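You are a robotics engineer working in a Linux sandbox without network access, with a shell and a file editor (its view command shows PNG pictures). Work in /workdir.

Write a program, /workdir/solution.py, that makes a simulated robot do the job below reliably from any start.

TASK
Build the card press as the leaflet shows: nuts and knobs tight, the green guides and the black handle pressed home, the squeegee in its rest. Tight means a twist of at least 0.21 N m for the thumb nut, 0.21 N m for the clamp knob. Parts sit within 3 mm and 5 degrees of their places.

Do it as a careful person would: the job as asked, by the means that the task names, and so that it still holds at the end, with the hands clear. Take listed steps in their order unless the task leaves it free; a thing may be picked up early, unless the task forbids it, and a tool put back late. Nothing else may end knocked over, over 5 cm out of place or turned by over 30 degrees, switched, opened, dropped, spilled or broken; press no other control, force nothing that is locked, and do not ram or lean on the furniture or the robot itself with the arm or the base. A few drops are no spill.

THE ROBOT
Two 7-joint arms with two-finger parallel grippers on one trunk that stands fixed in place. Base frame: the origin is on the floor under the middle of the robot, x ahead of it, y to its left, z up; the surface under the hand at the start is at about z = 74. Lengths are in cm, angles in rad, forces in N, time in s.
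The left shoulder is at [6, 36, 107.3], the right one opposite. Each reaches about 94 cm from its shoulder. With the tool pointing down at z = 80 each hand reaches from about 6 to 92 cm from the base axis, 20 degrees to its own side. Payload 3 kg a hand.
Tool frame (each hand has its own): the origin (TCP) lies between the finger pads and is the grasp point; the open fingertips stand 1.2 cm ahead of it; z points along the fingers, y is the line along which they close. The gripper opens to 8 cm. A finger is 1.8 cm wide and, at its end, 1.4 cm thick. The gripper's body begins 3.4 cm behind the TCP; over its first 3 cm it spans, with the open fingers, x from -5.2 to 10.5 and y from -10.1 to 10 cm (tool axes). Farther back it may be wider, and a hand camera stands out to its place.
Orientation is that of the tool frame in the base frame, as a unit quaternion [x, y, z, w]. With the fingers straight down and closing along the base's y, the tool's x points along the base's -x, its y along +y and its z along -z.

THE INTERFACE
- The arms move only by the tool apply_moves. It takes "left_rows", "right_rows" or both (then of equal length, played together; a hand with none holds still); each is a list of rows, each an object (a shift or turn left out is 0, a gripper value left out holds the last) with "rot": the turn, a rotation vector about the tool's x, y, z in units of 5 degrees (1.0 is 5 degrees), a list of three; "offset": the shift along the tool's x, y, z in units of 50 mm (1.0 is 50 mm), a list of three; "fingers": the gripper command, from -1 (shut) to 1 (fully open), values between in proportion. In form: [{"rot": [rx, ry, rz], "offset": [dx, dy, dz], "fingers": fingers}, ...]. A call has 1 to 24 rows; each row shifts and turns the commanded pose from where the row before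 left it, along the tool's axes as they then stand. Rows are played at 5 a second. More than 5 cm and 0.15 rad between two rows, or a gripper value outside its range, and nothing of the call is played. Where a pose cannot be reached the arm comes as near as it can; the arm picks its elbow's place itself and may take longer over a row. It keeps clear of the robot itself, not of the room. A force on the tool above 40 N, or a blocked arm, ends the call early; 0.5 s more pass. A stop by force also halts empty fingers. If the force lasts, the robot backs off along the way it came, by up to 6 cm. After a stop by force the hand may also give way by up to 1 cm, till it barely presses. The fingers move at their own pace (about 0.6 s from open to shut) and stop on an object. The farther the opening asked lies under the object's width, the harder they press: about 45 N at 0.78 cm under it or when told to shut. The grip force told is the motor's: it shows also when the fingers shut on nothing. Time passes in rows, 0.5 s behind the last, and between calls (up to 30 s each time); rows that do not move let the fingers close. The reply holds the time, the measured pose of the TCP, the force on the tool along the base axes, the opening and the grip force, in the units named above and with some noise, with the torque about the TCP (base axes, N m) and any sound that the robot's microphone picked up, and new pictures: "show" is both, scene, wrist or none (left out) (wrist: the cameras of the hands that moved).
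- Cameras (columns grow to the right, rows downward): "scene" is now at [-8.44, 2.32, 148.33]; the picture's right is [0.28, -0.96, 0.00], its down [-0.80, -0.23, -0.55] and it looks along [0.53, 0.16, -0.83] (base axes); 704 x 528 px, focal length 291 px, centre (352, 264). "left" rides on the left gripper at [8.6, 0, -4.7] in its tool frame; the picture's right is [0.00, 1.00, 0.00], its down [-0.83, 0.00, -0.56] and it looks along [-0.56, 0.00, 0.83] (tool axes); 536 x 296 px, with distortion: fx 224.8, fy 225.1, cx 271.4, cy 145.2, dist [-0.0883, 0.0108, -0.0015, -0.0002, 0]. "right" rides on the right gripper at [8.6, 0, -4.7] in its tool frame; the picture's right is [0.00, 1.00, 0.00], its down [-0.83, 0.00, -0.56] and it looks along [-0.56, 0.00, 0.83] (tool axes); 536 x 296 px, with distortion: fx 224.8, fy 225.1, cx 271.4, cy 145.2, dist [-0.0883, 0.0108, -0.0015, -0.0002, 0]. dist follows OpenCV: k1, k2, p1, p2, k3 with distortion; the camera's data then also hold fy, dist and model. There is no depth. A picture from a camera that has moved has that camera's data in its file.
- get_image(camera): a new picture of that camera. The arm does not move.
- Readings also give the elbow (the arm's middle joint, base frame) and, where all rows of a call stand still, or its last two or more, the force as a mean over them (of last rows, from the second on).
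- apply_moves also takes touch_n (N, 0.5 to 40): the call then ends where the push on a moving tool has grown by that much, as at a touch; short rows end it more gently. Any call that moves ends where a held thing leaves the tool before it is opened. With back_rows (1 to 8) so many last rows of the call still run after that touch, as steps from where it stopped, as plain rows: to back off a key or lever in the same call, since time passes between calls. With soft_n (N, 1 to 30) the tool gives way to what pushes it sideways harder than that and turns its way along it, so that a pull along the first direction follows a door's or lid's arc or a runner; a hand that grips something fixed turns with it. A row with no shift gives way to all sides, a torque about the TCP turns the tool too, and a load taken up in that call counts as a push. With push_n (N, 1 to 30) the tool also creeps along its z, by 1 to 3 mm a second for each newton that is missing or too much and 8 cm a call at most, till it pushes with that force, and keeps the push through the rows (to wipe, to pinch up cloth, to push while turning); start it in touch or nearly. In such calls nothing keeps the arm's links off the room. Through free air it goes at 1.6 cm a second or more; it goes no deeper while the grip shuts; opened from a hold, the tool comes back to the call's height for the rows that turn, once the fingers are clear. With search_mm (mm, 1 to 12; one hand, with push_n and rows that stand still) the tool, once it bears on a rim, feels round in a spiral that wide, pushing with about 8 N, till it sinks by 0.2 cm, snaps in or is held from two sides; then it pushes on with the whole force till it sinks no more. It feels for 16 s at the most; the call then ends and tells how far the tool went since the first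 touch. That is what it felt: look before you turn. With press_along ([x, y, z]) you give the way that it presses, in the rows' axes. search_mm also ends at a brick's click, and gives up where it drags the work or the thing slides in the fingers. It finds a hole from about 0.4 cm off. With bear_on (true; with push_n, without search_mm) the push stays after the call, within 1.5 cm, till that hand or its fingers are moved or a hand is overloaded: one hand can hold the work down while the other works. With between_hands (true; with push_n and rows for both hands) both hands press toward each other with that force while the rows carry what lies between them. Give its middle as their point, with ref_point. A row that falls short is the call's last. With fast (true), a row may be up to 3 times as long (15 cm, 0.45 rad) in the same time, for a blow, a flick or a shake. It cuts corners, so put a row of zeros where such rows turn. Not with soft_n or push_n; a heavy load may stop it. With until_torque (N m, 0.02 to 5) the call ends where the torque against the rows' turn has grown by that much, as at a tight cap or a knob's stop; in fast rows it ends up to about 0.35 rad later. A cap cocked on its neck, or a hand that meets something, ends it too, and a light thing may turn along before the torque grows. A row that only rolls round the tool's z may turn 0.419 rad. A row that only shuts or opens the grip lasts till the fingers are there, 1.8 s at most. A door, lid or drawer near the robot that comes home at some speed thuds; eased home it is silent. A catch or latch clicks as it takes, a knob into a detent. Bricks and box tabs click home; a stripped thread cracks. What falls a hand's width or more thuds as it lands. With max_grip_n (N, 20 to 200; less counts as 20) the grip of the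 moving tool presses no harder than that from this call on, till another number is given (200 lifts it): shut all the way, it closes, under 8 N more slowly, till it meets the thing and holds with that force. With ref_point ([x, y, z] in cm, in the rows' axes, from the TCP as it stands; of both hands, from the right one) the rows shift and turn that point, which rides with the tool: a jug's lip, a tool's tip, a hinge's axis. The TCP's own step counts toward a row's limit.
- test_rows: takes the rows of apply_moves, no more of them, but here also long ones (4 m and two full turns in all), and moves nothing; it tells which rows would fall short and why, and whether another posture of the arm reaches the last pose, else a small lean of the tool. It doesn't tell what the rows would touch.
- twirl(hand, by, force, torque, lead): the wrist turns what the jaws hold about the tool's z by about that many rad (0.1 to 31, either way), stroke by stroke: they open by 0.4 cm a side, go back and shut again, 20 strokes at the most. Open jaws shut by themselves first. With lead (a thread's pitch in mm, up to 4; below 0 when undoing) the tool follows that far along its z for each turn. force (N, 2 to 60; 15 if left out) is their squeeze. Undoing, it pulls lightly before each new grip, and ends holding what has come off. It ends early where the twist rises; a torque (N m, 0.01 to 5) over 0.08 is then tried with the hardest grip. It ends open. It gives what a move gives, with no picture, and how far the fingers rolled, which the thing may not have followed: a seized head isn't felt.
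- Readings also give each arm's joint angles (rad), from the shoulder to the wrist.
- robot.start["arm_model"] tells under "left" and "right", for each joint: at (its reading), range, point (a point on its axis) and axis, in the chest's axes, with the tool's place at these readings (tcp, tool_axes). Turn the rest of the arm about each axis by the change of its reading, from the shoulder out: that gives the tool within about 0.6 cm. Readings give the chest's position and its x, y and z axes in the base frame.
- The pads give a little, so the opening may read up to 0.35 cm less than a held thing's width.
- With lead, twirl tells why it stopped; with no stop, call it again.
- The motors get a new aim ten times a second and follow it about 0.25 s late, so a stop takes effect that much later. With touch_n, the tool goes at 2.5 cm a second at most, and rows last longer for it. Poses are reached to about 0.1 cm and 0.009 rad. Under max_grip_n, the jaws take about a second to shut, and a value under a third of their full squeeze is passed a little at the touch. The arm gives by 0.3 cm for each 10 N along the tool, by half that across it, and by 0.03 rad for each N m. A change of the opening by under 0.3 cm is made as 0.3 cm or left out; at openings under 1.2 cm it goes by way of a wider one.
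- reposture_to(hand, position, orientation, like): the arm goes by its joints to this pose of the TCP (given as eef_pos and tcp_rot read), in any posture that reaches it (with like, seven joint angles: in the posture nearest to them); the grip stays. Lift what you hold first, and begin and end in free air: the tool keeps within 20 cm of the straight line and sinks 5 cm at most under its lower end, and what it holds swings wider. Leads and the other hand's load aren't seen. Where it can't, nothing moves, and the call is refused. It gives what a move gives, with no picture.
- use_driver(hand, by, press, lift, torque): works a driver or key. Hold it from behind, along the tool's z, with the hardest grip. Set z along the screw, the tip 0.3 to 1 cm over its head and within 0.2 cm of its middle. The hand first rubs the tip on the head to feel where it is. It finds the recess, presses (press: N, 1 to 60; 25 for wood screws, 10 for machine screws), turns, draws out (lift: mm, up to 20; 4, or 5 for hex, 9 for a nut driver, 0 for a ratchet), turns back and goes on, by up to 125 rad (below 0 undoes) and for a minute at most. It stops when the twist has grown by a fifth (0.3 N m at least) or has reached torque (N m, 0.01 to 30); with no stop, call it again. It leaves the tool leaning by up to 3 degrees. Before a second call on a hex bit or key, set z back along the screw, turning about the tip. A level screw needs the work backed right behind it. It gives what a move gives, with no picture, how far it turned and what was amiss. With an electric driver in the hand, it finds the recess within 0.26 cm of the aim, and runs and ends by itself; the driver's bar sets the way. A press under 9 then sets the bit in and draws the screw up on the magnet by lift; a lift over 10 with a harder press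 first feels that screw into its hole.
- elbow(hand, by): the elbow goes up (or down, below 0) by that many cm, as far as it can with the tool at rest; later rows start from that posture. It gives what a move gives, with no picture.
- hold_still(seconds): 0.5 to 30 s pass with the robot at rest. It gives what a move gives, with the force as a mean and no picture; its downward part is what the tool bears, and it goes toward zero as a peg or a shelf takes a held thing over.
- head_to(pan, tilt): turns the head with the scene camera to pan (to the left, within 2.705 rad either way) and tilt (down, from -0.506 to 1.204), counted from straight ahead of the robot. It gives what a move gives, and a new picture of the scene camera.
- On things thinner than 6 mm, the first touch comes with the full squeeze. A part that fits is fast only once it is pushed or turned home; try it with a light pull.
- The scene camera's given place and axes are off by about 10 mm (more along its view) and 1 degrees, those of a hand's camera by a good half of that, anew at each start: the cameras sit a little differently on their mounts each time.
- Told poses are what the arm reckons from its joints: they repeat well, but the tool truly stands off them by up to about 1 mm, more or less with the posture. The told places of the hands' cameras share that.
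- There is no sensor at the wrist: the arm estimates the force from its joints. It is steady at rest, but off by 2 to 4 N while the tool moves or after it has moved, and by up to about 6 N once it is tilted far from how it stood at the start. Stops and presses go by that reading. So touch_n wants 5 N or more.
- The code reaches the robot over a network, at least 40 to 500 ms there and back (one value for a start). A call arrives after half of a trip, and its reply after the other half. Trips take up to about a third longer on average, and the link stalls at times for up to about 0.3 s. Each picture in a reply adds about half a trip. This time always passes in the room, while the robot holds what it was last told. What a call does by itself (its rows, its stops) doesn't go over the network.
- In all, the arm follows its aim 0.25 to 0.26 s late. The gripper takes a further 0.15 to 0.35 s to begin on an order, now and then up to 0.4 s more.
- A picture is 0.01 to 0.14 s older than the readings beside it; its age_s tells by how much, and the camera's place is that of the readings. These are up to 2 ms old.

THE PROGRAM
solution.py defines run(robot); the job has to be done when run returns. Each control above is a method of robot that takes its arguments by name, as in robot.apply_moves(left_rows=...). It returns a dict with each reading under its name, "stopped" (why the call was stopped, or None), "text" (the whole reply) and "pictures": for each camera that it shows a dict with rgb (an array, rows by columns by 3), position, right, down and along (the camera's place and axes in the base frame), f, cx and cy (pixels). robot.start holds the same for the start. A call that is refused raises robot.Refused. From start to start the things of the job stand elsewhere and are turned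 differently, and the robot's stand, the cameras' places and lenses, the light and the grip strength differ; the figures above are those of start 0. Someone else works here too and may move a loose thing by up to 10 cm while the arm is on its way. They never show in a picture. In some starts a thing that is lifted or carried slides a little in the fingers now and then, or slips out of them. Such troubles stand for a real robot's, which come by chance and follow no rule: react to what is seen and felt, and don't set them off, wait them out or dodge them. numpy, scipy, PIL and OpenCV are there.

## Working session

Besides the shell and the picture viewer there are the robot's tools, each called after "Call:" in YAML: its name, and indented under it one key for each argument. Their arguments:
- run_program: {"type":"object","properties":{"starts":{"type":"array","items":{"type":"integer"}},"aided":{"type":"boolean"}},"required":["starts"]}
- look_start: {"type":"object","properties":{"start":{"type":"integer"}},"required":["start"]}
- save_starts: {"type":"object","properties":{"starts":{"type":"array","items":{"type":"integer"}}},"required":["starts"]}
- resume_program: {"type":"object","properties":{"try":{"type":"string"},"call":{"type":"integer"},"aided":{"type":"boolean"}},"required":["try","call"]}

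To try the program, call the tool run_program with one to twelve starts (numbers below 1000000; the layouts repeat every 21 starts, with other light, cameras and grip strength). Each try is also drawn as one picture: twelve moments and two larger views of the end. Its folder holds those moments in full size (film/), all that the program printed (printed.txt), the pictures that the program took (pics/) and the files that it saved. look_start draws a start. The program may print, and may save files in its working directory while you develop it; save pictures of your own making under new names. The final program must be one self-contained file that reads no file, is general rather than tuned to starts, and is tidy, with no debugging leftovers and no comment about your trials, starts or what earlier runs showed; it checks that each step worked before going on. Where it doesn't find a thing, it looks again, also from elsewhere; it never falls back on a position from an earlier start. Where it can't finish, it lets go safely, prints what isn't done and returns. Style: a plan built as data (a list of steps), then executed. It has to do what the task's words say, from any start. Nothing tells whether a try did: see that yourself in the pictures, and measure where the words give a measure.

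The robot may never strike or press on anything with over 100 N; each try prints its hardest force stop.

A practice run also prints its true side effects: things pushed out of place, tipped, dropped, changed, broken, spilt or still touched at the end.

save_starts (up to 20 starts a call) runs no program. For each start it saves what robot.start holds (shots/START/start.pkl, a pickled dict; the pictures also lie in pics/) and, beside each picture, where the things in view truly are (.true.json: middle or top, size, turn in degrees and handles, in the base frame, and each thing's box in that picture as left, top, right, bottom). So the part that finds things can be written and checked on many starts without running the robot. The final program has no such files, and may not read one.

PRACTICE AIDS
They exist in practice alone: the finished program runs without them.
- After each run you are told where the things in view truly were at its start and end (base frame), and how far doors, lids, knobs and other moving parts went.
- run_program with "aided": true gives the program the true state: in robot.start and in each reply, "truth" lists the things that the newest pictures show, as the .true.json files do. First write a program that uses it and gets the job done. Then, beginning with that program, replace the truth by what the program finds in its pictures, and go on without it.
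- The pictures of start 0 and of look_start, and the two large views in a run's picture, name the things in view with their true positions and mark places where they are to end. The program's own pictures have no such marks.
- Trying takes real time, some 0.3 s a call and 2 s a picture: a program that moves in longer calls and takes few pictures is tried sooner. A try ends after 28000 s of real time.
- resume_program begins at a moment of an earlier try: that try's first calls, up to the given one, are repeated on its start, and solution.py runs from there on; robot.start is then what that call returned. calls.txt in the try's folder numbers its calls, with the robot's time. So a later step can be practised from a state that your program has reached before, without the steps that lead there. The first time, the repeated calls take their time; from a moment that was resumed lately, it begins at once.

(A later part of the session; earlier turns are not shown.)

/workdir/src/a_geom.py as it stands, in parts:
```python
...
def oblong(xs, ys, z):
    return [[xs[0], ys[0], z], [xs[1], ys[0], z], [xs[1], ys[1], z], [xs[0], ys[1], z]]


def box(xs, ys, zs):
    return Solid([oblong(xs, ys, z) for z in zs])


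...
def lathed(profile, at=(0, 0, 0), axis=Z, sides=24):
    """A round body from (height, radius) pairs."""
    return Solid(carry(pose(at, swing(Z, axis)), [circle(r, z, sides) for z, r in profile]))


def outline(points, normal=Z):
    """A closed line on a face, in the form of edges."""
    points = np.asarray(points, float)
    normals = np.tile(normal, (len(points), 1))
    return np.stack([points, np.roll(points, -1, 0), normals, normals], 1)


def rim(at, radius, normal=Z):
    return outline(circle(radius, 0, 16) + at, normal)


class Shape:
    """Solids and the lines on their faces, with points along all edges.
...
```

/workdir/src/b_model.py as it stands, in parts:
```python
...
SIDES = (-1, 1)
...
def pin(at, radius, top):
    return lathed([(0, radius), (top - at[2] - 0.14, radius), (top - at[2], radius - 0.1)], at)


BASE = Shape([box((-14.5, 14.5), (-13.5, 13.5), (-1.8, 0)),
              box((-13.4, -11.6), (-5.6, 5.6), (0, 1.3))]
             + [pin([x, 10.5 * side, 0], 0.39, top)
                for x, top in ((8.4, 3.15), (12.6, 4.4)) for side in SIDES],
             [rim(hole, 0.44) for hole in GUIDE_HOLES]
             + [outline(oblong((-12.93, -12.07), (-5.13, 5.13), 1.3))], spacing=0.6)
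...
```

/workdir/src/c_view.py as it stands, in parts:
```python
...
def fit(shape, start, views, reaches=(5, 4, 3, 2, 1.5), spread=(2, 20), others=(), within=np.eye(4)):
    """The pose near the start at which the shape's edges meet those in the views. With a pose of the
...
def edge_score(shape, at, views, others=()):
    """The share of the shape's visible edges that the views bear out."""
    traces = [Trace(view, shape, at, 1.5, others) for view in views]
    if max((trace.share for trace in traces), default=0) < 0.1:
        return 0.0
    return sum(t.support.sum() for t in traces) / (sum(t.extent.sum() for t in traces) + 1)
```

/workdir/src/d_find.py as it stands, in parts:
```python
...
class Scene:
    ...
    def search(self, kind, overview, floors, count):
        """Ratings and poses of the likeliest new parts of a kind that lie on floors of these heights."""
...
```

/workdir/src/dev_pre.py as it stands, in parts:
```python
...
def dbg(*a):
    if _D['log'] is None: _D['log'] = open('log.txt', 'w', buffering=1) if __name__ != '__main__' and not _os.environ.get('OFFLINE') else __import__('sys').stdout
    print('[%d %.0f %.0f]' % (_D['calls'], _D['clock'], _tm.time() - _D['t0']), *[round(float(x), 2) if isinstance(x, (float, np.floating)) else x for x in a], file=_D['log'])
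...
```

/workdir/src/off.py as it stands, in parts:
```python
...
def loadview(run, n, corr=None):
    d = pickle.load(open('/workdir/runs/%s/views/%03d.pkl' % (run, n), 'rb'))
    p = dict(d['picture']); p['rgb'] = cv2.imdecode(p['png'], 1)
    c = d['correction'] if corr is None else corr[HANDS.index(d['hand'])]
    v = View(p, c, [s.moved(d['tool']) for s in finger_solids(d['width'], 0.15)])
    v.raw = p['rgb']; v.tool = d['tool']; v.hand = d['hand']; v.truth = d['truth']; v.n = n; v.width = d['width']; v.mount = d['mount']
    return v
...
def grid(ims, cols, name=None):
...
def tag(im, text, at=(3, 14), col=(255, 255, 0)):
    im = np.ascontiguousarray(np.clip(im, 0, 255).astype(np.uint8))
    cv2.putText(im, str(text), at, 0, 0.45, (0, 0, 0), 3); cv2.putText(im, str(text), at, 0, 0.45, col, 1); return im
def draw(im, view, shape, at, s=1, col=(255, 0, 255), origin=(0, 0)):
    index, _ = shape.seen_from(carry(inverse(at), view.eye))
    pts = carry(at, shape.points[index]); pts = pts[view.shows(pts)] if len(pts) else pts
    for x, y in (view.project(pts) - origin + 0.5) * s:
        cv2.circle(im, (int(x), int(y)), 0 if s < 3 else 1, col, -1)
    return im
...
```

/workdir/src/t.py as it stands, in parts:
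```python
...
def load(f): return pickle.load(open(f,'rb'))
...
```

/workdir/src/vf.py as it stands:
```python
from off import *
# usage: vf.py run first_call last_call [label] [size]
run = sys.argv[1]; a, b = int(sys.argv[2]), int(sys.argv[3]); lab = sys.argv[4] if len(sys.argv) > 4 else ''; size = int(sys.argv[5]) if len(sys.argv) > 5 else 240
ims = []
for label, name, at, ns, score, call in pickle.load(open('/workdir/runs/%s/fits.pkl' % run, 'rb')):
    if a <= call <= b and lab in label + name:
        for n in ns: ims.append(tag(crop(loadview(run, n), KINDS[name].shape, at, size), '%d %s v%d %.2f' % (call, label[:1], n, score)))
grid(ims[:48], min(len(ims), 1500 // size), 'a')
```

```bash
cd /workdir/runs; sed -n '/STEP 7/,$p' 015_start0/log.txt | grep -E "STEP|RESULT|inserted|searched|SETBACK|press|twirl |carrier|track|keys| grip " | cut -c1-190 | sed 's/{.by.*} *//' | head -150
```

```text
[238 814 1187] === STEP 7 guide
[250 837 1206] grip guide [0.51 0.71 0.36] [0.23 0.02 0.36] change [ 0.16  0.04 -0.19] [-0.5 -0.1 -0.1]
[252 840 1209] grip guide [0.77 0.78 0.77] [0.23 0.02 0.36] change [ 0.01  0.   -0.  ] [-0.   0.1 -0. ]
[266 865 1232] grip guide [0.58 0.69 0.48] [-0.13  0.01  1.59] change [-0.18  0.09 -0.  ] [ 0. -0. -0.]
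[268 869 1237] grip guide [0.67 0.77 0.26] [-0.15  0.01  1.59] change [-0.01  0.   -0.  ] [ 0.1 -0.  -0. ]
[268 869 1237] track 0.6 0.45 [-0.05  0.07  0.   -0.   -0.    0.01]
[270 873 1243] inserted [ 0.01 -0.04  0.04 -0.06 -0.27  0.02]
[271 879 1261] searched [ 0.04 -0.02 -0.07 -0.7  -0.06 -0.3 ]
[273 881 1265] before press [42.8, 32.8, 77.4]
[275 886 1270] pressed 0.01
[281 899 1281] track 0.71 0.45 [ 0.05 -0.09  0.01  0.    0.   -0.01]
[281 899 1281] RESULT guide [-0.   -0.01  0.04  0.21  0.04 -0.  ] [42.8, 32.8, 77.4]
[281 899 1281] === STEP 8 guide
[292 919 1297] grip guide [0.63 0.64 0.64] [-0.03  0.01  0.5 ] change [-0.07  0.   -0.  ] [-0.1  0.   0.1]
[295 927 1306] grip guide [0.67 0.67 0.46] [-0.03  0.02  0.5 ] change [-0.    0.01 -0.  ] [ 0.  -0.1 -0.1]
[311 957 1330] grip guide [0.66 0.69 0.69] [-0.06  0.03  1.55] change [-0.03  0.01 -0.  ] [-0.  -0.2 -0. ]
[313 962 1335] grip guide [0.73 0.75 0.26] [-0.06  0.03  1.54] change [-0.01 -0.   -0.  ] [ 0.  -0.3  0. ]
[313 962 1335] track 0.59 0.43 [ 0.05  0.02 -0.    0.   -0.    0.09]
[315 965 1339] inserted [ 0.08  0.04  0.12  0.12 -0.17 -0.29]
[316 971 1355] searched [ 0.02  0.03  0.01  0.27 -0.56  0.08]
[318 973 1358] before press [38.6, 28.5, 77.4]
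[320 978 1366] pressed 0.03
[325 988 1374] track 0.66 0.6 [ 0.04  0.01  0.    0.   -0.    0.02]
[325 988 1374] RESULT guide [-0.06 -0.    0.06  0.54 -0.26  0.  ] [38.6, 28.5, 77.4]
[325 988 1374] === STEP 9 guide
[337 1007 1389] grip guide [0.65 0.65 0.38] [0.05 0.04 0.99] change [-0.    0.07  0.  ] [-0.1  0.   0.1]
[339 1011 1394] grip guide [0.66 0.66 0.66] [0.04 0.03 0.99] change [-0.   -0.01 -0.  ] [-0.   0.   0.1]
[355 1042 1419] grip guide [0.66 0.71 0.71] [-0.02  0.02  1.57] change [-0.02 -0.   -0.  ] [-0.1 -0.2 -0. ]
[357 1045 1424] grip guide [0.77 0.81 0.81] [-0.03  0.02  1.57] change [-0.01  0.   -0.  ] [-0.1 -0.3 -0. ]
[357 1045 1424] track 0.61 0.54 [-0.03 -0.02  0.   -0.   -0.    0.03]
[359 1049 1429] inserted [-0.04 -0.02  0.12 -0.04 -0.2  -0.01]
[360 1056 1453] searched [-0.1   0.03  0.01 -0.02 -0.57 -0.1 ]
[362 1058 1457] before press [38.6, 17.5, 77.4]
[364 1063 1463] pressed -0.01
[369 1072 1471] track 0.7 0.31 [-0.09  0.07  0.01  0.   -0.   -0.17]
[369 1072 1471] RESULT guide [ 0.    0.01  0.03  0.16 -0.18 -0.  ] [38.6, 17.5, 77.4]
[369 1072 1471] === STEP 10 guide
[380 1092 1487] grip guide [0.73 0.78 0.47] [-1.22  0.    0.82] change [ 0.  0. -0.] [ 0.  -0.1 -0. ]
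[382 1097 1493] grip guide [0.   0.6  0.56] [-1.36  0.01  0.89] change [-0.14  0.    0.07] [-0.   2.8 -0. ]
[396 1119 1514] grip guide [0.51 0.53 0.53] [0.06 0.02 0.51] change [0.02 0.02 0.  ] [ 0.1 -0.3 -0.2]
[398 1123 1519] grip guide [0.76 0.77 0.39] [0.06 0.01 0.51] change [-0.01 -0.01  0.  ] [-0.  -0.3  0.1]
[416 1164 1551] grip guide [0.61 0.68 0.68] [-0.    0.03  1.58] change [-0.05  0.04 -0.  ] [ 0.2 -0.3 -0. ]
[419 1174 1562] grip guide [0.69 0.77 0.26] [-0.01  0.02  1.58] change [-0.01 -0.01 -0.  ] [ 0.2 -0.2 -0. ]
[419 1174 1562] track 0.81 0.5 [-0.43 -0.04  0.    0.   -0.   -0.11]
[421 1177 1567] inserted [-0.02 -0.06  1.07  0.06 -0.23  0.09]
[422 1184 1585] searched [-0.18  0.39 -0.04 -0.13  0.45 -0.1 ]
[424 1186 1588] before press [42.8, 13.2, 77.4]
[426 1191 1595] pressed 0.01
[431 1199 1602] track 0.75 0.67 [-0.05 -0.02  0.    0.   -0.   -0.06]
[431 1199 1603] RESULT guide [ 0.52  0.01  0.03 -0.06  0.32  0.  ] [42.8, 13.2, 77.4]
[431 1199 1603] SETBACK the guide does not sit in its place
[443 1220 1625] grip guide [0.6  0.66 0.31] [-0.01  0.02  1.52] change [0.   0.03 0.  ] [-0.1  0.2  0. ]
[445 1224 1635] grip guide [0.3  0.67 0.67] [-0.23  0.06  1.72] change [-0.22  0.04  0.2 ] [-1.8 -7.7  0.1]
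[445 1224 1635] track 0.15 0.12 [ 0.15  0.04 -0.    0.   -0.   -0.38]
[447 1226 1644] inserted [ 0.    0.13  0.22 -0.46  0.53 -0.03]
[448 1236 1676] searched [-0.2   0.52  0.03  0.66  0.37  1.86]
[450 1239 1680] before press [42.2, 12.8, 77.4]
[452 1244 1688] pressed 0.0
[457 1254 1697] track 0.59 0.19 [-0.29 -0.44  0.01 -0.    0.    0.57]
[457 1254 1697] RESULT guide [ 0.   -0.02  0.04 -0.09  0.05 -0.  ] [42.2, 12.8, 77.4]
[457 1254 1697] === STEP 11 screen
[472 1281 1721] grip screen [0.81 0.83 0.57] [-1.17 -7.98  0.6 ] change [-0.14  0.01  0.01] [-0.3 -1.4 -0.1]
[475 1289 1730] grip screen [0.74 0.74 0.54] [-1.17 -7.98  0.6 ] change [0. 0. 0.] [ 0.   0.3 -0. ]
[475 1289 1730] track 0.92 0.82 [-0.01 -0.02 -0.    0.   -0.   -0.05]
[477 1292 1735] inserted [ 0.05 -0.04  0.12  0.12 -0.02  0.23]
[483 1302 1743] track 0.73 0.7 [ 0.02  0.03 -0.    0.   -0.    0.01]
[483 1302 1743] RESULT screen [ 0.23 -0.01 -0.05  0.01  0.08  0.05] [47.0, 22.6, 78.7]
[483 1302 1743] === STEP 12 bar
[497 1324 1764] grip bar [0.77 0.83 0.83] [-0.01  0.02  0.86] change [-0.01  0.07 -0.01] [ 0.2  0.1 -0.1]
[500 1329 1770] grip bar [0.7  0.71 0.71] [-0.03  0.01  0.86] change [-0.01 -0.01 -0.  ] [ 0.3 -0.4 -0. ]
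[500 1329 1770] track 0.72 0.71 [ 0.   -0.02  0.    0.   -0.   -0.05]
[500 1329 1770] carrier [ 0.03  0.    0.    0.   -0.   -0.02] 0.0
[502 1334 1775] inserted [-0.01 -0.03  0.06 -0.17 -0.06  0.28]
[508 1344 1784] track 0.86 0.82 [ 0.01  0.03 -0.   -0.   -0.    0.06]
[508 1344 1784] RESULT bar [-0.   -0.01  0.02 -0.43 -0.15  0.13] [55.7, 22.7, 79.3]
[508 1344 1784] === STEP 13 knob
[522 1367 1805] grip knob [0.75 0.82 0.32] [-0.19  0.02  0.48] change [-0.12  0.18 -0.  ] [ 0.2 -0.2 -0.1]
[525 1373 1812] grip knob [0.68 0.78 0.31] [-0.2   0.02  0.47] change [-0.    0.01 -0.  ] [ 0.1 -0.2 -0. ]
[525 1373 1812] track 0.94 0.89 [-0.01 -0.05  0.    0.    0.   -0.09]
[525 1373 1813] carrier [ 0.02  0.02 -0.   -0.   -0.    0.1 ] 0.75
[527 1376 1819] inserted [ 0.01 -0.06  0.58  0.03  0.01 -0.  ]
[527 1376 1928] keys ['stopped', 'text', 'clock', 'head pan, tilt', 'fingers rolled', 'strokes', 'truth', 'pictures']
[528 1428 1928]     l twirl [55.53 17.18 81.88] e [-0.07 -0.1  -0.15] [ 0.5 -0.1 31.9] F [-1.  0.  1.] T [ 0.04 -0.02  0.07] w 4.26 0 fingers rolled: 1
[529 1429 2055] keys ['stopped', 'text', 'clock', 'head pan, tilt', 'fingers rolled', 'strokes', 'truth', 'pictures']
[530 1495 2055]     l twirl [55.64 17.03 81.59] e [ 0.11 -0.15 -0.23] [   1.    -0.2 -170.9] F [-2.  0.  1.] T [-0.27 -0.23 -0.03] w 4.26 0 fingers r
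[531 1496 2146] keys ['stopped', 'text', 'clock', 'head pan, tilt', 'fingers rolled', 'strokes', 'truth', 'pictures']
[532 1545 2146]     l twirl [55.66 17.14 81.77] e [ 0.02  0.11 -0.05] [  0.1  -0.  140.1] F [-2. -0.  0.] T [ 0.01 -0.15  0.23] w 4.32 0 fingers roll
[539 1557 2155] track 0.8 0.77 [ 0.02  0.02  0.   -0.    0.    0.02]
[539 1557 2155] RESULT knob [-0.04 -0.04  0.06 -0.25 -0.45 13.85] [55.7, 17.1, 80.7]
[539 1557 2155] === STEP 14 knob
[552 1577 2172] grip knob [0.83 0.85 0.22] [-0.06  0.01  0.42] change [-0.05  0.15 -0.  ] [0.  0.  0.1]
[555 1584 2180] grip knob [0.77 0.78 0.78] [-0.06  0.02  0.42] change [ 0.    0.01 -0.  ] [0.  0.  0.1]
[555 1584 2180] track 0.9 0.8 [-0.02  0.04  0.   -0.    0.    0.  ]
[555 1584 2180] carrier [-0.05  0.05  0.   -0.    0.   -0.04] 0.79
[557 1588 2186] inserted [ 0.06 -0.02  0.66 -0.04 -0.16  0.07]
[557 1588 2277] keys ['stopped', 'text', 'clock', 'head pan, tilt', 'fingers rolled', 'strokes', 'truth', 'pictures']
[558 1630 2277]     l twirl [55.72 28.17 81.83] e [ 0.17 -0.03 -0.22] [  -1.     0.8 -147.8] F [-3.  0.  1.] T [-0.07 -0.26  0.1 ] w 4.17 0 fingers rol
[559 1631 2403] keys ['stopped', 'text', 'clock', 'head pan, tilt', 'fingers rolled', 'strokes', 'truth', 'pictures']
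[560 1694 2403]     l twirl [55.73 28.25 81.68] e [ 0.01  0.08 -0.14] [  0.5  -0.2 -50.4] F [-2. -0.  0.] T [-0.01 -0.29  0.28] w 4.05 0 fingers roll
[561 1695 2501] keys ['stopped', 'text', 'clock', 'head pan, tilt', 'fingers rolled', 'strokes', 'truth', 'pictures']
[562 1745 2501]     l twirl [55.72 28.25 81.63] e [-0.01  0.   -0.19] [ 0.1 -0.2 45. ] F [-2. -1.  2.] T [ 0.21 -0.17 -0.08] w 3.99 0 fingers rolled:
[568 1756 2509] track 0.75 0.71 [ 0.01 -0.04  0.01 -0.    0.   -0.04]
[568 1756 2510] RESULT knob [  0.05  -0.05   0.06   0.06  -0.16 -21.01] [55.7, 28.2, 80.7]
[568 1756 2510] === STEP 15 handle
[581 1777 2526] grip handle [0.74 0.78 0.3 ] [-0.05  0.01  0.29] change [-0.1   0.03 -0.  ] [-0.1  0.1 -0. ]
[584 1783 2534] grip handle [0.7  0.73 0.71] [-0.06  0.03  0.29] change [-0.01  0.01 -0.  ] [-0.2  0.2 -0. ]
[584 1783 2534] track 0.65 0.64 [ 0.    0.05  0.    0.   -0.    0.06]
[584 1783 2534] carrier [-0.08  0.05  0.    0.   -0.   -0.2 ] 0.6
[586 1787 2540] inserted [-0.05 -0.05  0.17  0.03  0.3   0.27]
[587 1794 2566] searched [-0.2   0.19  0.05 -0.01  0.26  0.14]
[589 1796 2569] before press None
[591 1800 2574] pressed 0.06
[597 1814 2585] track 0.61 0.57 [ 0.   -0.04  0.01  0.   -0.    0.05]
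[597 1814 2585] RESULT handle [-0.14 -0.21  0.09 -0.66  0.1  -0.  ] None
[597 1814 2585] === STEP 16 squeegee
[609 1835 2604] grip squeegee [0.71 0.75 0.75] [-0.03  0.02  1.25] change [-0.03  0.02 -0.  ] [0.1 0.5 0. ]
[612 1843 2614] grip squeegee [0.65 0.69 0.67] [-0.06  0.01  1.25] change [-0.02 -0.01 -0.  ] [ 0.2 -0.1  0.1]
[612 1843 2614] track 0.71 0.7 [ 0.01  0.02 -0.    0.   -0.   -0.  ]
[614 1845 2617] inserted [ 0.03  0.02  1.08 -0.    0.18  0.02]
[615 1857 2653] searched [ 0.46  0.01 -0.19  1.16 -0.84  0.11]
[621 1869 2670] track 0.75 0.73 [ 0.02 -0.02  0.01 -0.    0.   -0.09]
[621 1869 2670] RESULT squeegee [-0.26  0.13  0.04 -0.03 -8.68  0.38] [34.7, 22.7, 79.8]
[621 1869 2670] SETBACK the squeegee does not sit in its place
[627 1882 2679] SETBACK the fingers cannot get at the squeegee
[631 1888 2684] SETBACK the fingers cannot get at the squeegee
```

View /workdir/runs/015_start0/film.png

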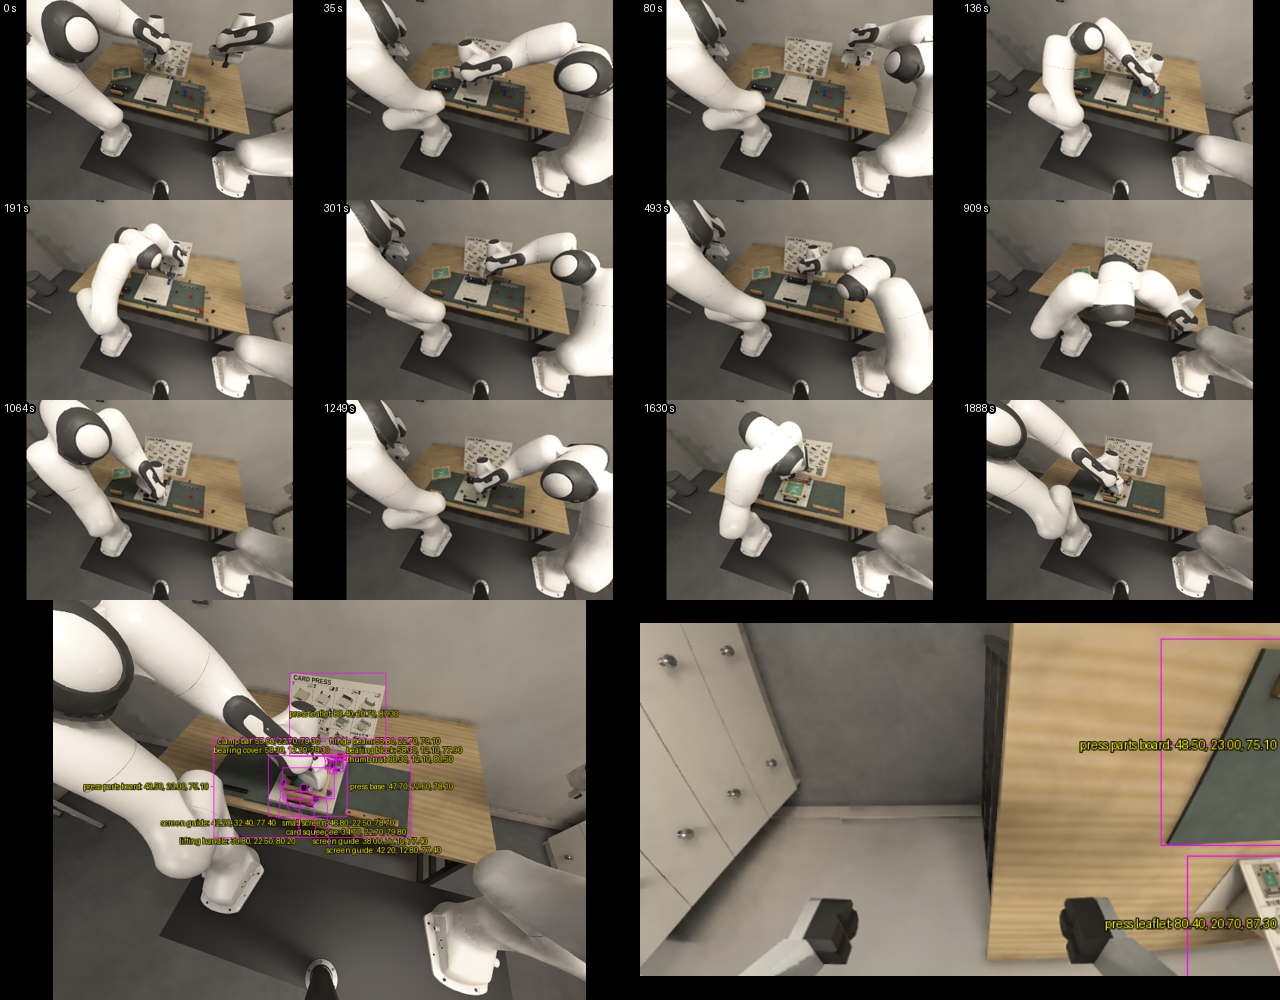

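```bash
cd /workdir/src; export OMP_NUM_THREADS=1 OPENBLAS_NUM_THREADS=1; grep -E "^\[(419|429|431|612|615|619|621) " ../runs/015_start0/log.txt | grep -oE " v[0-9]+ " | tr -d '\n'; echo; cat > vt.py <<'E'
from off import *
run = sys.argv[1]; ck = pickle.load(open('/workdir/runs/%s/ck%s.pkl' % (run, sys.argv[2]), 'rb'))
ims = []
for n in sys.argv[3:]:
    v = loadview(run, int(n)); im = cv2.resize(v.raw, None, fx=1.4, fy=1.4, interpolation=cv2.INTER_CUBIC)
    ims.append(tag(draw(im, v, BASE, ck['base'], 1.4), n))
grid(ims, 2, 'a')
E
python3 vt.py 015_start0 10 $(grep -E "^\[(419|429|431|612|615|619) " ../runs/015_start0/log.txt | grep -oE " v[0-9]+ " | tr -d 'v\n')
```

```text
 v140  v143  v144  v195  v196  v197  v198 
```

View /workdir/v/a.png

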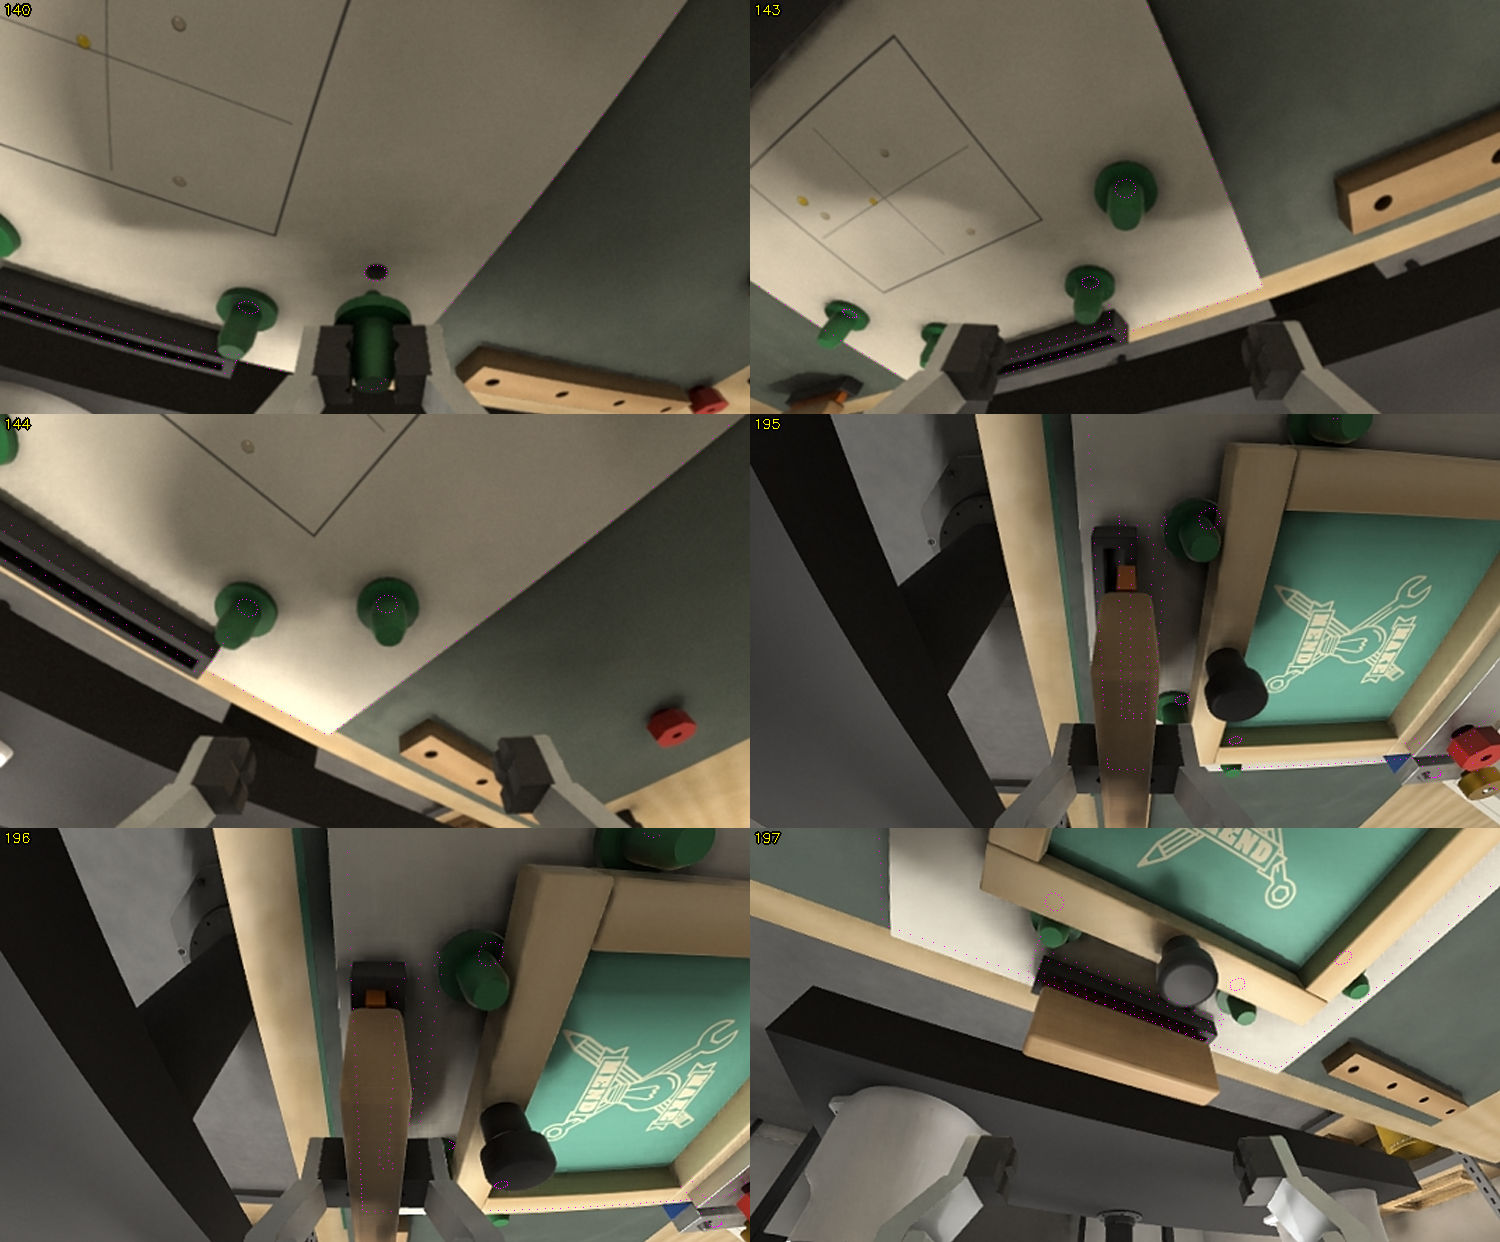

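```bash
cd /workdir/src; export OMP_NUM_THREADS=1 OPENBLAS_NUM_THREADS=1; cat > r1.py <<'E'
from off import *
import time
def sets(name, runs, limit=16):
    out = []
    for run in runs:
        F = pickle.load(open('/workdir/runs/%s/fits.pkl' % run, 'rb'))
        for i, (label, n, at, ns, score, call) in enumerate(F):
            if n == name and label == 'measure' and score > .35 and not (i + 1 < len(F) and F[i + 1][3][:2] == ns):
                out.append((run, at, ns))
    out = out[::max(1, len(out) // limit)][:limit + 4]
    return [[at, [loadview(run, k) for k in ns]] for run, at, ns in out]
def plate(a, b, h, hx, r, c=0.0):
    return Shape([box((-a, a), (-b, b), (-h, h))], [rim([hx * e, 0, h * f], r, Z * f) for e in SIDES for f in SIDES])
M = dict(
 block=(lambda a, b, h, nw, nz, hx, r: Shape([box((-a, a), (-b, b), (-h, nz)), box((-a, -nw), (-b, b), (nz, h)), box((nw, a), (-b, b), (nz, h))], [rim([hx * e, 0, h * f], r, Z * f) for e in SIDES for f in SIDES]), [3.2, 1.2, .97, .55, -.1, 2.1, .45]),
 cover=(plate, [3.2, 1.2, .44, 2.1, .45]), bar=(plate, [8, 2, .44, 5.5, .36]),
 nut=(lambda R, h, r, hub, hole: Shape([lathed([(-h, R), (h, R)]), lathed([(hub, r), (-h, r)])], [rim(h * Z, hole), rim(hub * Z, hole, -Z)]), [1.38, .5, .8, -1, .41]),
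 knob=(lambda R, h, r, hub, hole: Shape([lathed([(-h, R), (h, R)], sides=7), lathed([(hub, r), (-h, r)])], [rim(h * Z, hole), rim(hub * Z, hole, -Z)]), [1.4, .6, .7, -1.2, .31]),
 guide=(lambda R, h, r, z1, z2, r2, rs, zs: Shape([lathed([(-h, R), (h, R)]), lathed([(h, r), (z1, r), (z2, r2)]), lathed([(zs, rs - .09), (zs + .15, rs), (-h, rs)])], spacing=0.2), [1.29, .2, .69, 1.4, 2, .48, .38, -1.3]),
 beam=(lambda a, b, z0, z1, lx, l0, l1, sx, top, ax, az: Shape([box((-a, a), (-b, b), (z0, z1)), box((lx, -a), (-b, b), (l0, l1))] + [lathed([(0, 0.45), (11.65 - b, 0.45)], [ax, b * s, az], Y * s) for s in SIDES] + [pin([sx, 5.5 * s, z1], 0.3, top) for s in SIDES], spacing=0.4), [2, 9.1, -.8, 1, -4.2, -1, -.6, -1.3, 3.4, 1.3, .5]),
)
def refine(make, p, S, spread=(2, 20)):
    p = np.array(p, float)
    def score(p, keep=False):
        sh = make(*p); t = []
        for s in S:
            at = fit(sh, s[0], s[1], (2, 1.5), spread); t.append(edge_score(sh, at, s[1]))
            if keep: s[0] = at
        return np.mean(t)
    s0 = best = score(p, True)
    for step in (.06, .03, .015):
        for k in range(len(p)):
            for sgn in (1, -1):
                moved = False
                while True:
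                    q = p.copy(); q[k] += sgn * step; sc = score(q)
                    if sc <= best + 5e-4: break
                    p, best, moved = q, score(q, True), True
                if moved: break
    return '%.3f -> %.3f n=%d %s' % (s0, best, len(S), [round(float(x), 3) for x in p])
def work(name):
    runs = [os.path.basename(r) for r in sorted(glob.glob('/workdir/runs/01[15]_*'))]
    return name + ' ' + str(M[name][1]) + '\n   ' + refine(*M[name], sets(name, runs))
if __name__ == '__main__':
    from multiprocessing import Pool
    for o in Pool(2).imap(work, sys.argv[1:] or list(M)): print(o, flush=True)
E
time python3 r1.py
```

```text
block [3.2, 1.2, 0.97, 0.55, -0.1, 2.1, 0.45]
   0.626 -> 0.672 n=17 [3.17, 1.17, 0.97, 0.565, -0.1, 2.1, 0.465]
cover [3.2, 1.2, 0.44, 2.1, 0.45]
   0.674 -> 0.689 n=20 [3.185, 1.2, 0.41, 2.1, 0.465]
bar [8, 2, 0.44, 5.5, 0.36]
   0.780 -> 0.789 n=2 [7.985, 2.0, 0.395, 5.5, 0.39]
nut [1.38, 0.5, 0.8, -1, 0.41]
   0.626 -> 0.646 n=19 [1.38, 0.5, 0.83, -1.0, 0.44]
knob [1.4, 0.6, 0.7, -1.2, 0.31]
   0.818 -> 0.826 n=4 [1.4, 0.6, 0.76, -1.2, 0.325]
guide [1.29, 0.2, 0.69, 1.4, 2, 0.48, 0.38, -1.3]
   0.632 -> 0.639 n=20 [1.29, 0.2, 0.72, 1.37, 2.0, 0.495, 0.38, -1.27]
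beam [2, 9.1, -0.8, 1, -4.2, -1, -0.6, -1.3, 3.4, 1.3, 0.5]
   0.610 -> 0.646 n=20 [1.97, 9.13, -0.62, 1.0, -4.245, -0.73, -0.63, -1.24, 3.46, 1.33, 0.5]
real	0m44.209s
user	1m1.482s
sys	0m0.422s
```

```bash
cd /workdir/src; export OMP_NUM_THREADS=1 OPENBLAS_NUM_THREADS=1; cat > r2.py <<'E'
from r1 import *
def work(run):
    ck = pickle.load(open('/workdir/runs/%s/ck0.pkl' % run, 'rb')); corr = [a['correction'] for a in ck['arms']]
    V = [loadview(run, k, corr) for k in range(2, 15)]
    rest = lambda x, a, b, h, sa, sb: Shape([box((x - a, x + a), (-b, b), (0, h))], [outline(oblong((x - sa, x + sa), (-sb, sb), h))], spacing=.6)
    return run + ' ' + refine(rest, [-12.95, .9, 5.6, 1.3, .43, 5.13], [[ck['base'], V]], (1e-4, 1e-4))
from multiprocessing import Pool
for o in Pool(2).imap(work, ['015_start%d' % k for k in (0, 4, 7, 9, 13, 17)]): print(o, flush=True)
E
time python3 r2.py; python3 vf.py 015_start0 597 631 squeegee 360
```

```text
015_start0 0.728 -> 0.795 n=1 [-12.98, 0.87, 5.57, 1.285, 0.415, 5.1]
015_start4 0.649 -> 0.712 n=1 [-12.98, 0.87, 5.57, 1.27, 0.415, 5.115]
015_start7 0.683 -> 0.739 n=1 [-12.98, 0.87, 5.6, 1.255, 0.415, 5.115]
015_start9 0.773 -> 0.814 n=1 [-12.98, 0.87, 5.585, 1.285, 0.415, 5.13]
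015_start13 0.659 -> 0.712 n=1 [-12.98, 0.87, 5.57, 1.285, 0.4, 5.115]
015_start17 0.688 -> 0.775 n=1 [-12.98, 0.87, 5.57, 1.24, 0.4, 5.13]
real	0m6.104s
user	0m10.969s
sys	0m0.188s
```

View /workdir/v/a.png

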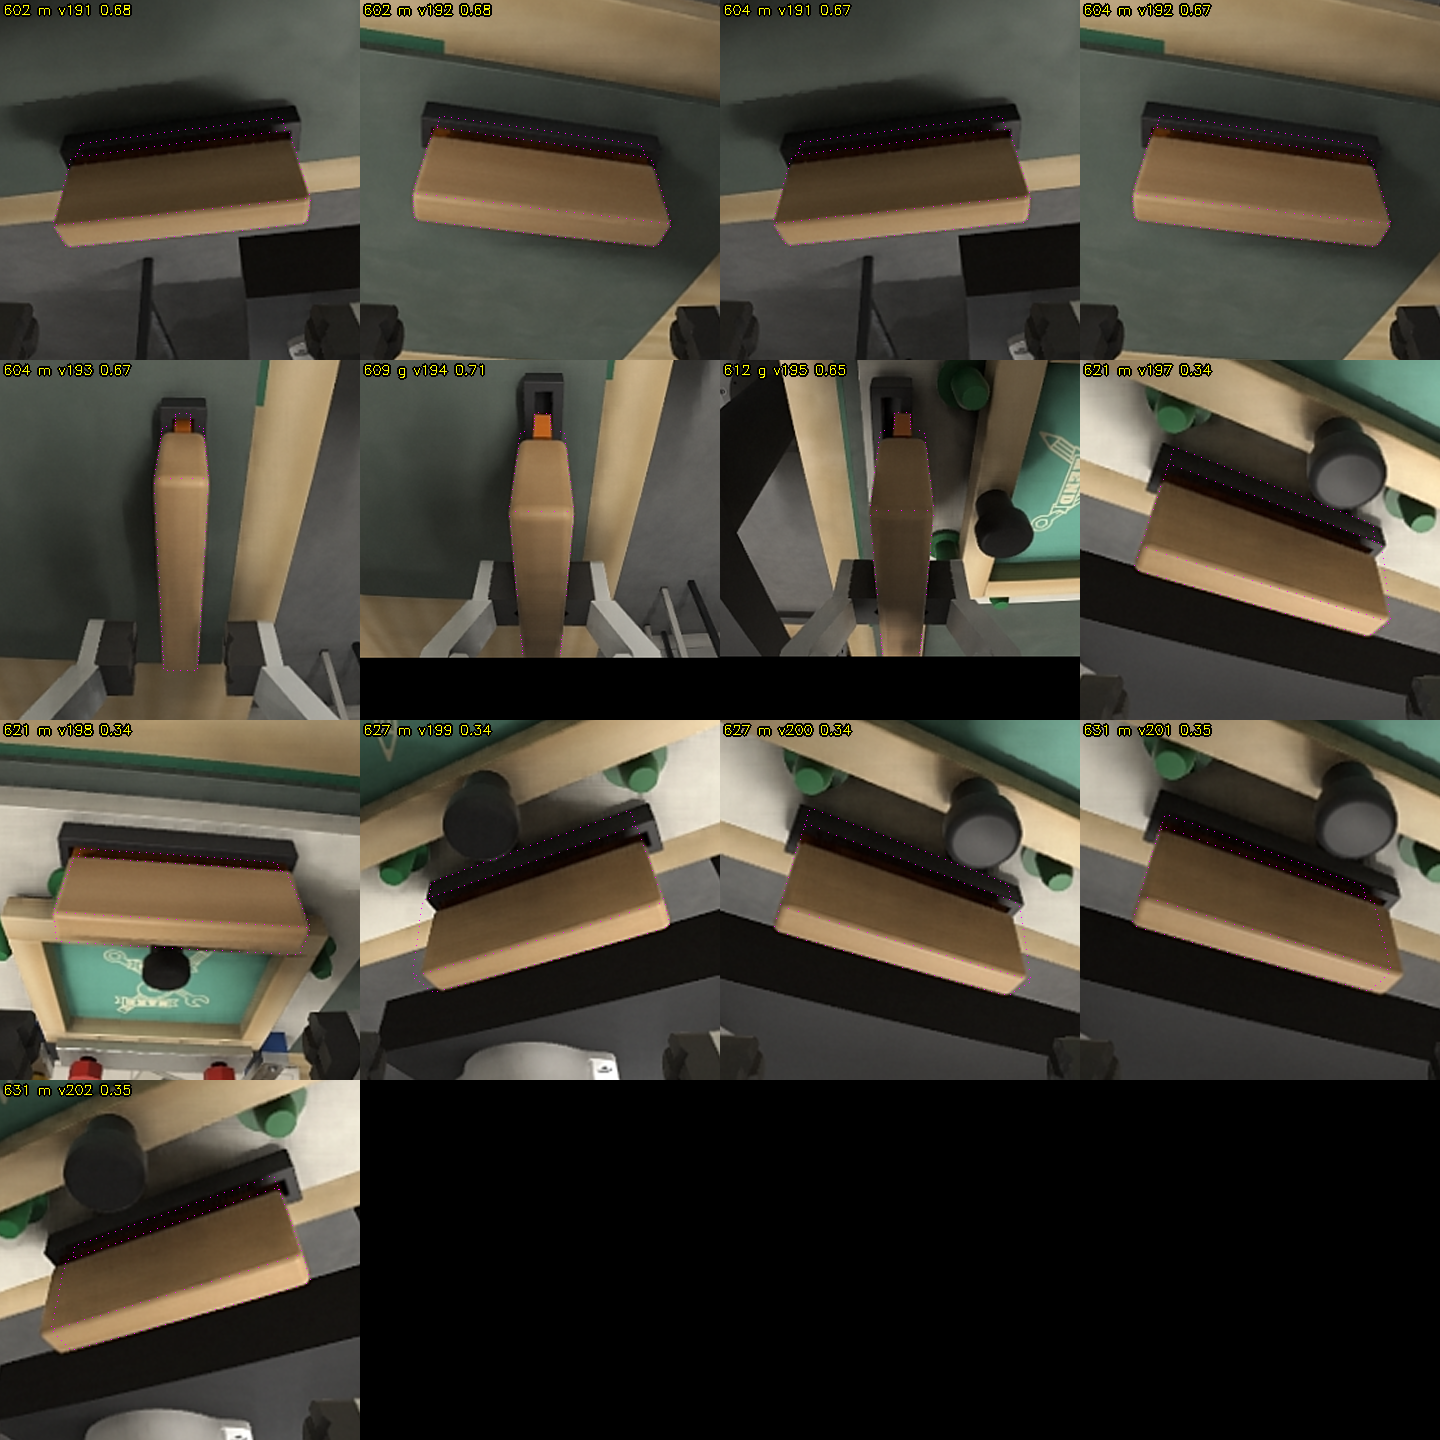

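```bash
cd /workdir/runs; cat > ../src/st.py <<'E'
import sys, re, glob, collections, numpy as np
np.set_printoptions(precision=2, suppress=True, linewidth=200)
ins = collections.defaultdict(list); res = collections.defaultdict(list); tw = []
def vec(l): return [float(x) for x in re.search(r'\] \D*\[([^\]]*)\]', l).group(1).split()]
for f in sorted(glob.glob('/workdir/runs/%s_*/log.txt' % sys.argv[1])):
    name = None; k = f.split('start')[1].split('/')[0]; t = []
    for l in open(f):
        if '=== STEP' in l:
            if t: tw.append('%s:%s %s' % (k, name[0], ' '.join(t))); t = []
            name = l.split()[-1]
        if '] inserted' in l: ins[name].append(vec(l))
        if '] RESULT' in l: res[name].append(vec(l))
        if ' twirl {' in l:
            m = re.search(r'rolled: (\S+) strokes: \d+(.*)', l); t.append('%.0f' % float(m.group(1)) + m.group(2).replace(' stopped: the twist at the wrist rose to the torque asked for', '*')[:80])
for n in ins:
    print(n, 'z:', ' '.join('%.2f' % v for v in sorted(np.array(ins[n])[:, 2])).replace('0.', '.'))
    if res[n]: r = np.array(res[n]); print('     result mean', r.mean(0), 'max', abs(r).max(0))
print(' | '.join(tw))
E
python3 ../src/st.py 015; grep -h -E "sound|heard|click|thud|crack|above 40|blocked" 015_*/log.txt | sed 's/.* w [0-9.]* [0-9]* //' | cut -c1-150 | sed 's/[0-9.]\+/N/g' | sort | uniq -c; grep -h "touch_n': 30" 015_start{0,10}/log.txt | cut -c1-170 | head -5; grep -c " elbow " 015_*/log.txt | tr '\n' ' '
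```

```text
block z: -.01 .00 .01 .01 .03 .04 .04 .07 .11 .12 .14 .18 .18 .26 4.26 4.26
     result mean [0.01 0.02 0.01 0.53 0.01 0.02] max [0.09 0.15 0.09 1.5  0.36 0.52]
beam z: -.03 -.02 .02 .02 .03 .03 .05
     result mean [-0.03  0.   -0.01  0.04 -0.8  -0.08] max [0.12 0.11 0.13 0.17 1.21 0.26]
cover z: -.01 -.00 -.00 .00 .02 .02 .02 .02 .03 .06 .06 .06 .07 2.41
     result mean [-0.    0.    0.03  0.17 -0.13 -0.07] max [0.1  0.15 0.12 2.83 1.26 0.9 ]
nut z: .69 .76 .77 .78 .79 .81 .81 .81 .82 .82 .85 .86 1.50 1.58
     result mean [ 0.02  0.01  0.04 -0.13  0.51  0.  ] max [0.04 0.07 0.14 0.92 1.9  0.  ]
guide z: .04 .12 .12 .12 .13 .14 .15 .17 .18 .19 .21 .22 1.05 1.07 1.08 1.13
     result mean [ 0.13  0.    0.03  0.01 -0.06  0.  ] max [0.52 0.03 0.06 0.54 0.32 0.  ]
screen z: .12
     result mean [ 0.23 -0.01 -0.05  0.01  0.08  0.05] max [0.23 0.01 0.05 0.01 0.08 0.05]
bar z: .06
     result mean [ 0.   -0.01  0.02 -0.43 -0.15  0.13] max [0.   0.01 0.02 0.43 0.15 0.13]
knob z: .58 .66
     result mean [ 0.01 -0.04  0.06 -0.1  -0.3  -3.58] max [ 0.05  0.05  0.06  0.25  0.45 21.01]
handle z: .17
     result mean [-0.14 -0.21  0.09 -0.66  0.1   0.  ] max [0.14 0.21 0.09 0.66 0.1  0.  ]
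squeegee z: 1.08
     result mean [-0.26  0.13  0.04 -0.03 -8.68  0.38] max [0.26 0.13 0.04 0.03 8.68 0.38]
0:n 12 17 11* | 0:n 12 18 16 2* | 0:k 12 19 8* | 0:k 12 17 9* | 10:n 12 16 14* | 10:n 12 17 9* | 11:n 12 18 8* | 11:n 12 18 8* | 13:n 12 18 8* | 13:n 12 17 16 2* | 4:n 12 18 10 14 4* | 4:n 12 17 10* | 7:n 12 18 11* | 7:n 12 18 16 16 8* | 9:n 12 16 10* | 9:n 12 18 8*
      1 heard: snap
      1 heard: snap stopped in row N (left hand): the force on the tool changed by as much as was asked; the commanded pose now lies on the row's line, as fa
      2 heard: snap stopped in row N (right hand): the force on the tool changed by as much as was asked; the commanded pose now lies on the row's line, as f
      2 the left tool went since the first touch: [-N, -N, -N] heard: snap stopped in row N (left hand): it sank and bears again, or is held from two
      2 the left tool went since the first touch: [-N, N, -N] heard: snap stopped in row N (left hand): it sank and bears again, or is held from two 
      1 the left tool went since the first touch: [N, N, -N] heard: snap stopped in row N (left hand): it sank and bears again, or is held from two si
      5 the right tool went since the first touch: [-N, -N, -N] heard: snap stopped in row N (right hand): it sank and bears again, or is held from t
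      1 the right tool went since the first touch: [N, -N, -N] heard: snap stopped in row N (right hand): it sank and bears again, or is held from tw
      1 the right tool went since the first touch: [N, -N, -N] heard: snap stopped in row N (right hand): it sank and bears again, or is held from two
[275 886 1270]     l 15 {'touch_n': 30}  [42.76 32.81 80.32] e [-0.01 -0.05  1.31] [ 0.4 -0.   0.1] F [-3.  0.  3.] T [ 0.01 -0.26  0.26] w 0.0 35 stopped in row 13 (left
[320 978 1366]     r 15 {'touch_n': 30}  [38.75 28.52 80.34] e [0.08 0.05 1.33] [-0.   0.1 -0. ] F [ 1. -1.  1.] T [ 0.01 -0.22 -0.09] w 0.0 35 stopped in row 15 (right h
[364 1063 1463]     l 15 {'touch_n': 30}  [38.75 17.44 80.3 ] e [ 0.04 -0.01  1.29] [-0.1 -0.2 -0. ] F [-2. -1.  1.] T [0.15 0.1  0.15] w 0.0 34 stopped in row 14 (left h
[426 1191 1595]     r 15 {'touch_n': 30}  [42.38 13.2  80.32] e [ 0.01 -0.02  1.31] [ 0.2 -0.3 -0.2] F [-0. -2.  2.] T [ 0.13  0.03 -0.04] w 0.0 35 stopped in row 15 (rig
[452 1244 1688]     r 15 {'touch_n': 30}  [42.44 13.33 80.31] e [0.05 0.05 1.3 ] [-0.2  0.   0.2] F [0. 0. 0.] T [-0.16 -0.06  0.03] w 0.0 34 stopped in row 15 (right han
015_start0/log.txt:31 015_start10/log.txt:12 015_start11/log.txt:8 015_start13/log.txt:10 015_start17/log.txt:3 015_start4/log.txt:2 015_start7/log.txt:5 015_start9/log.txt:11 
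```

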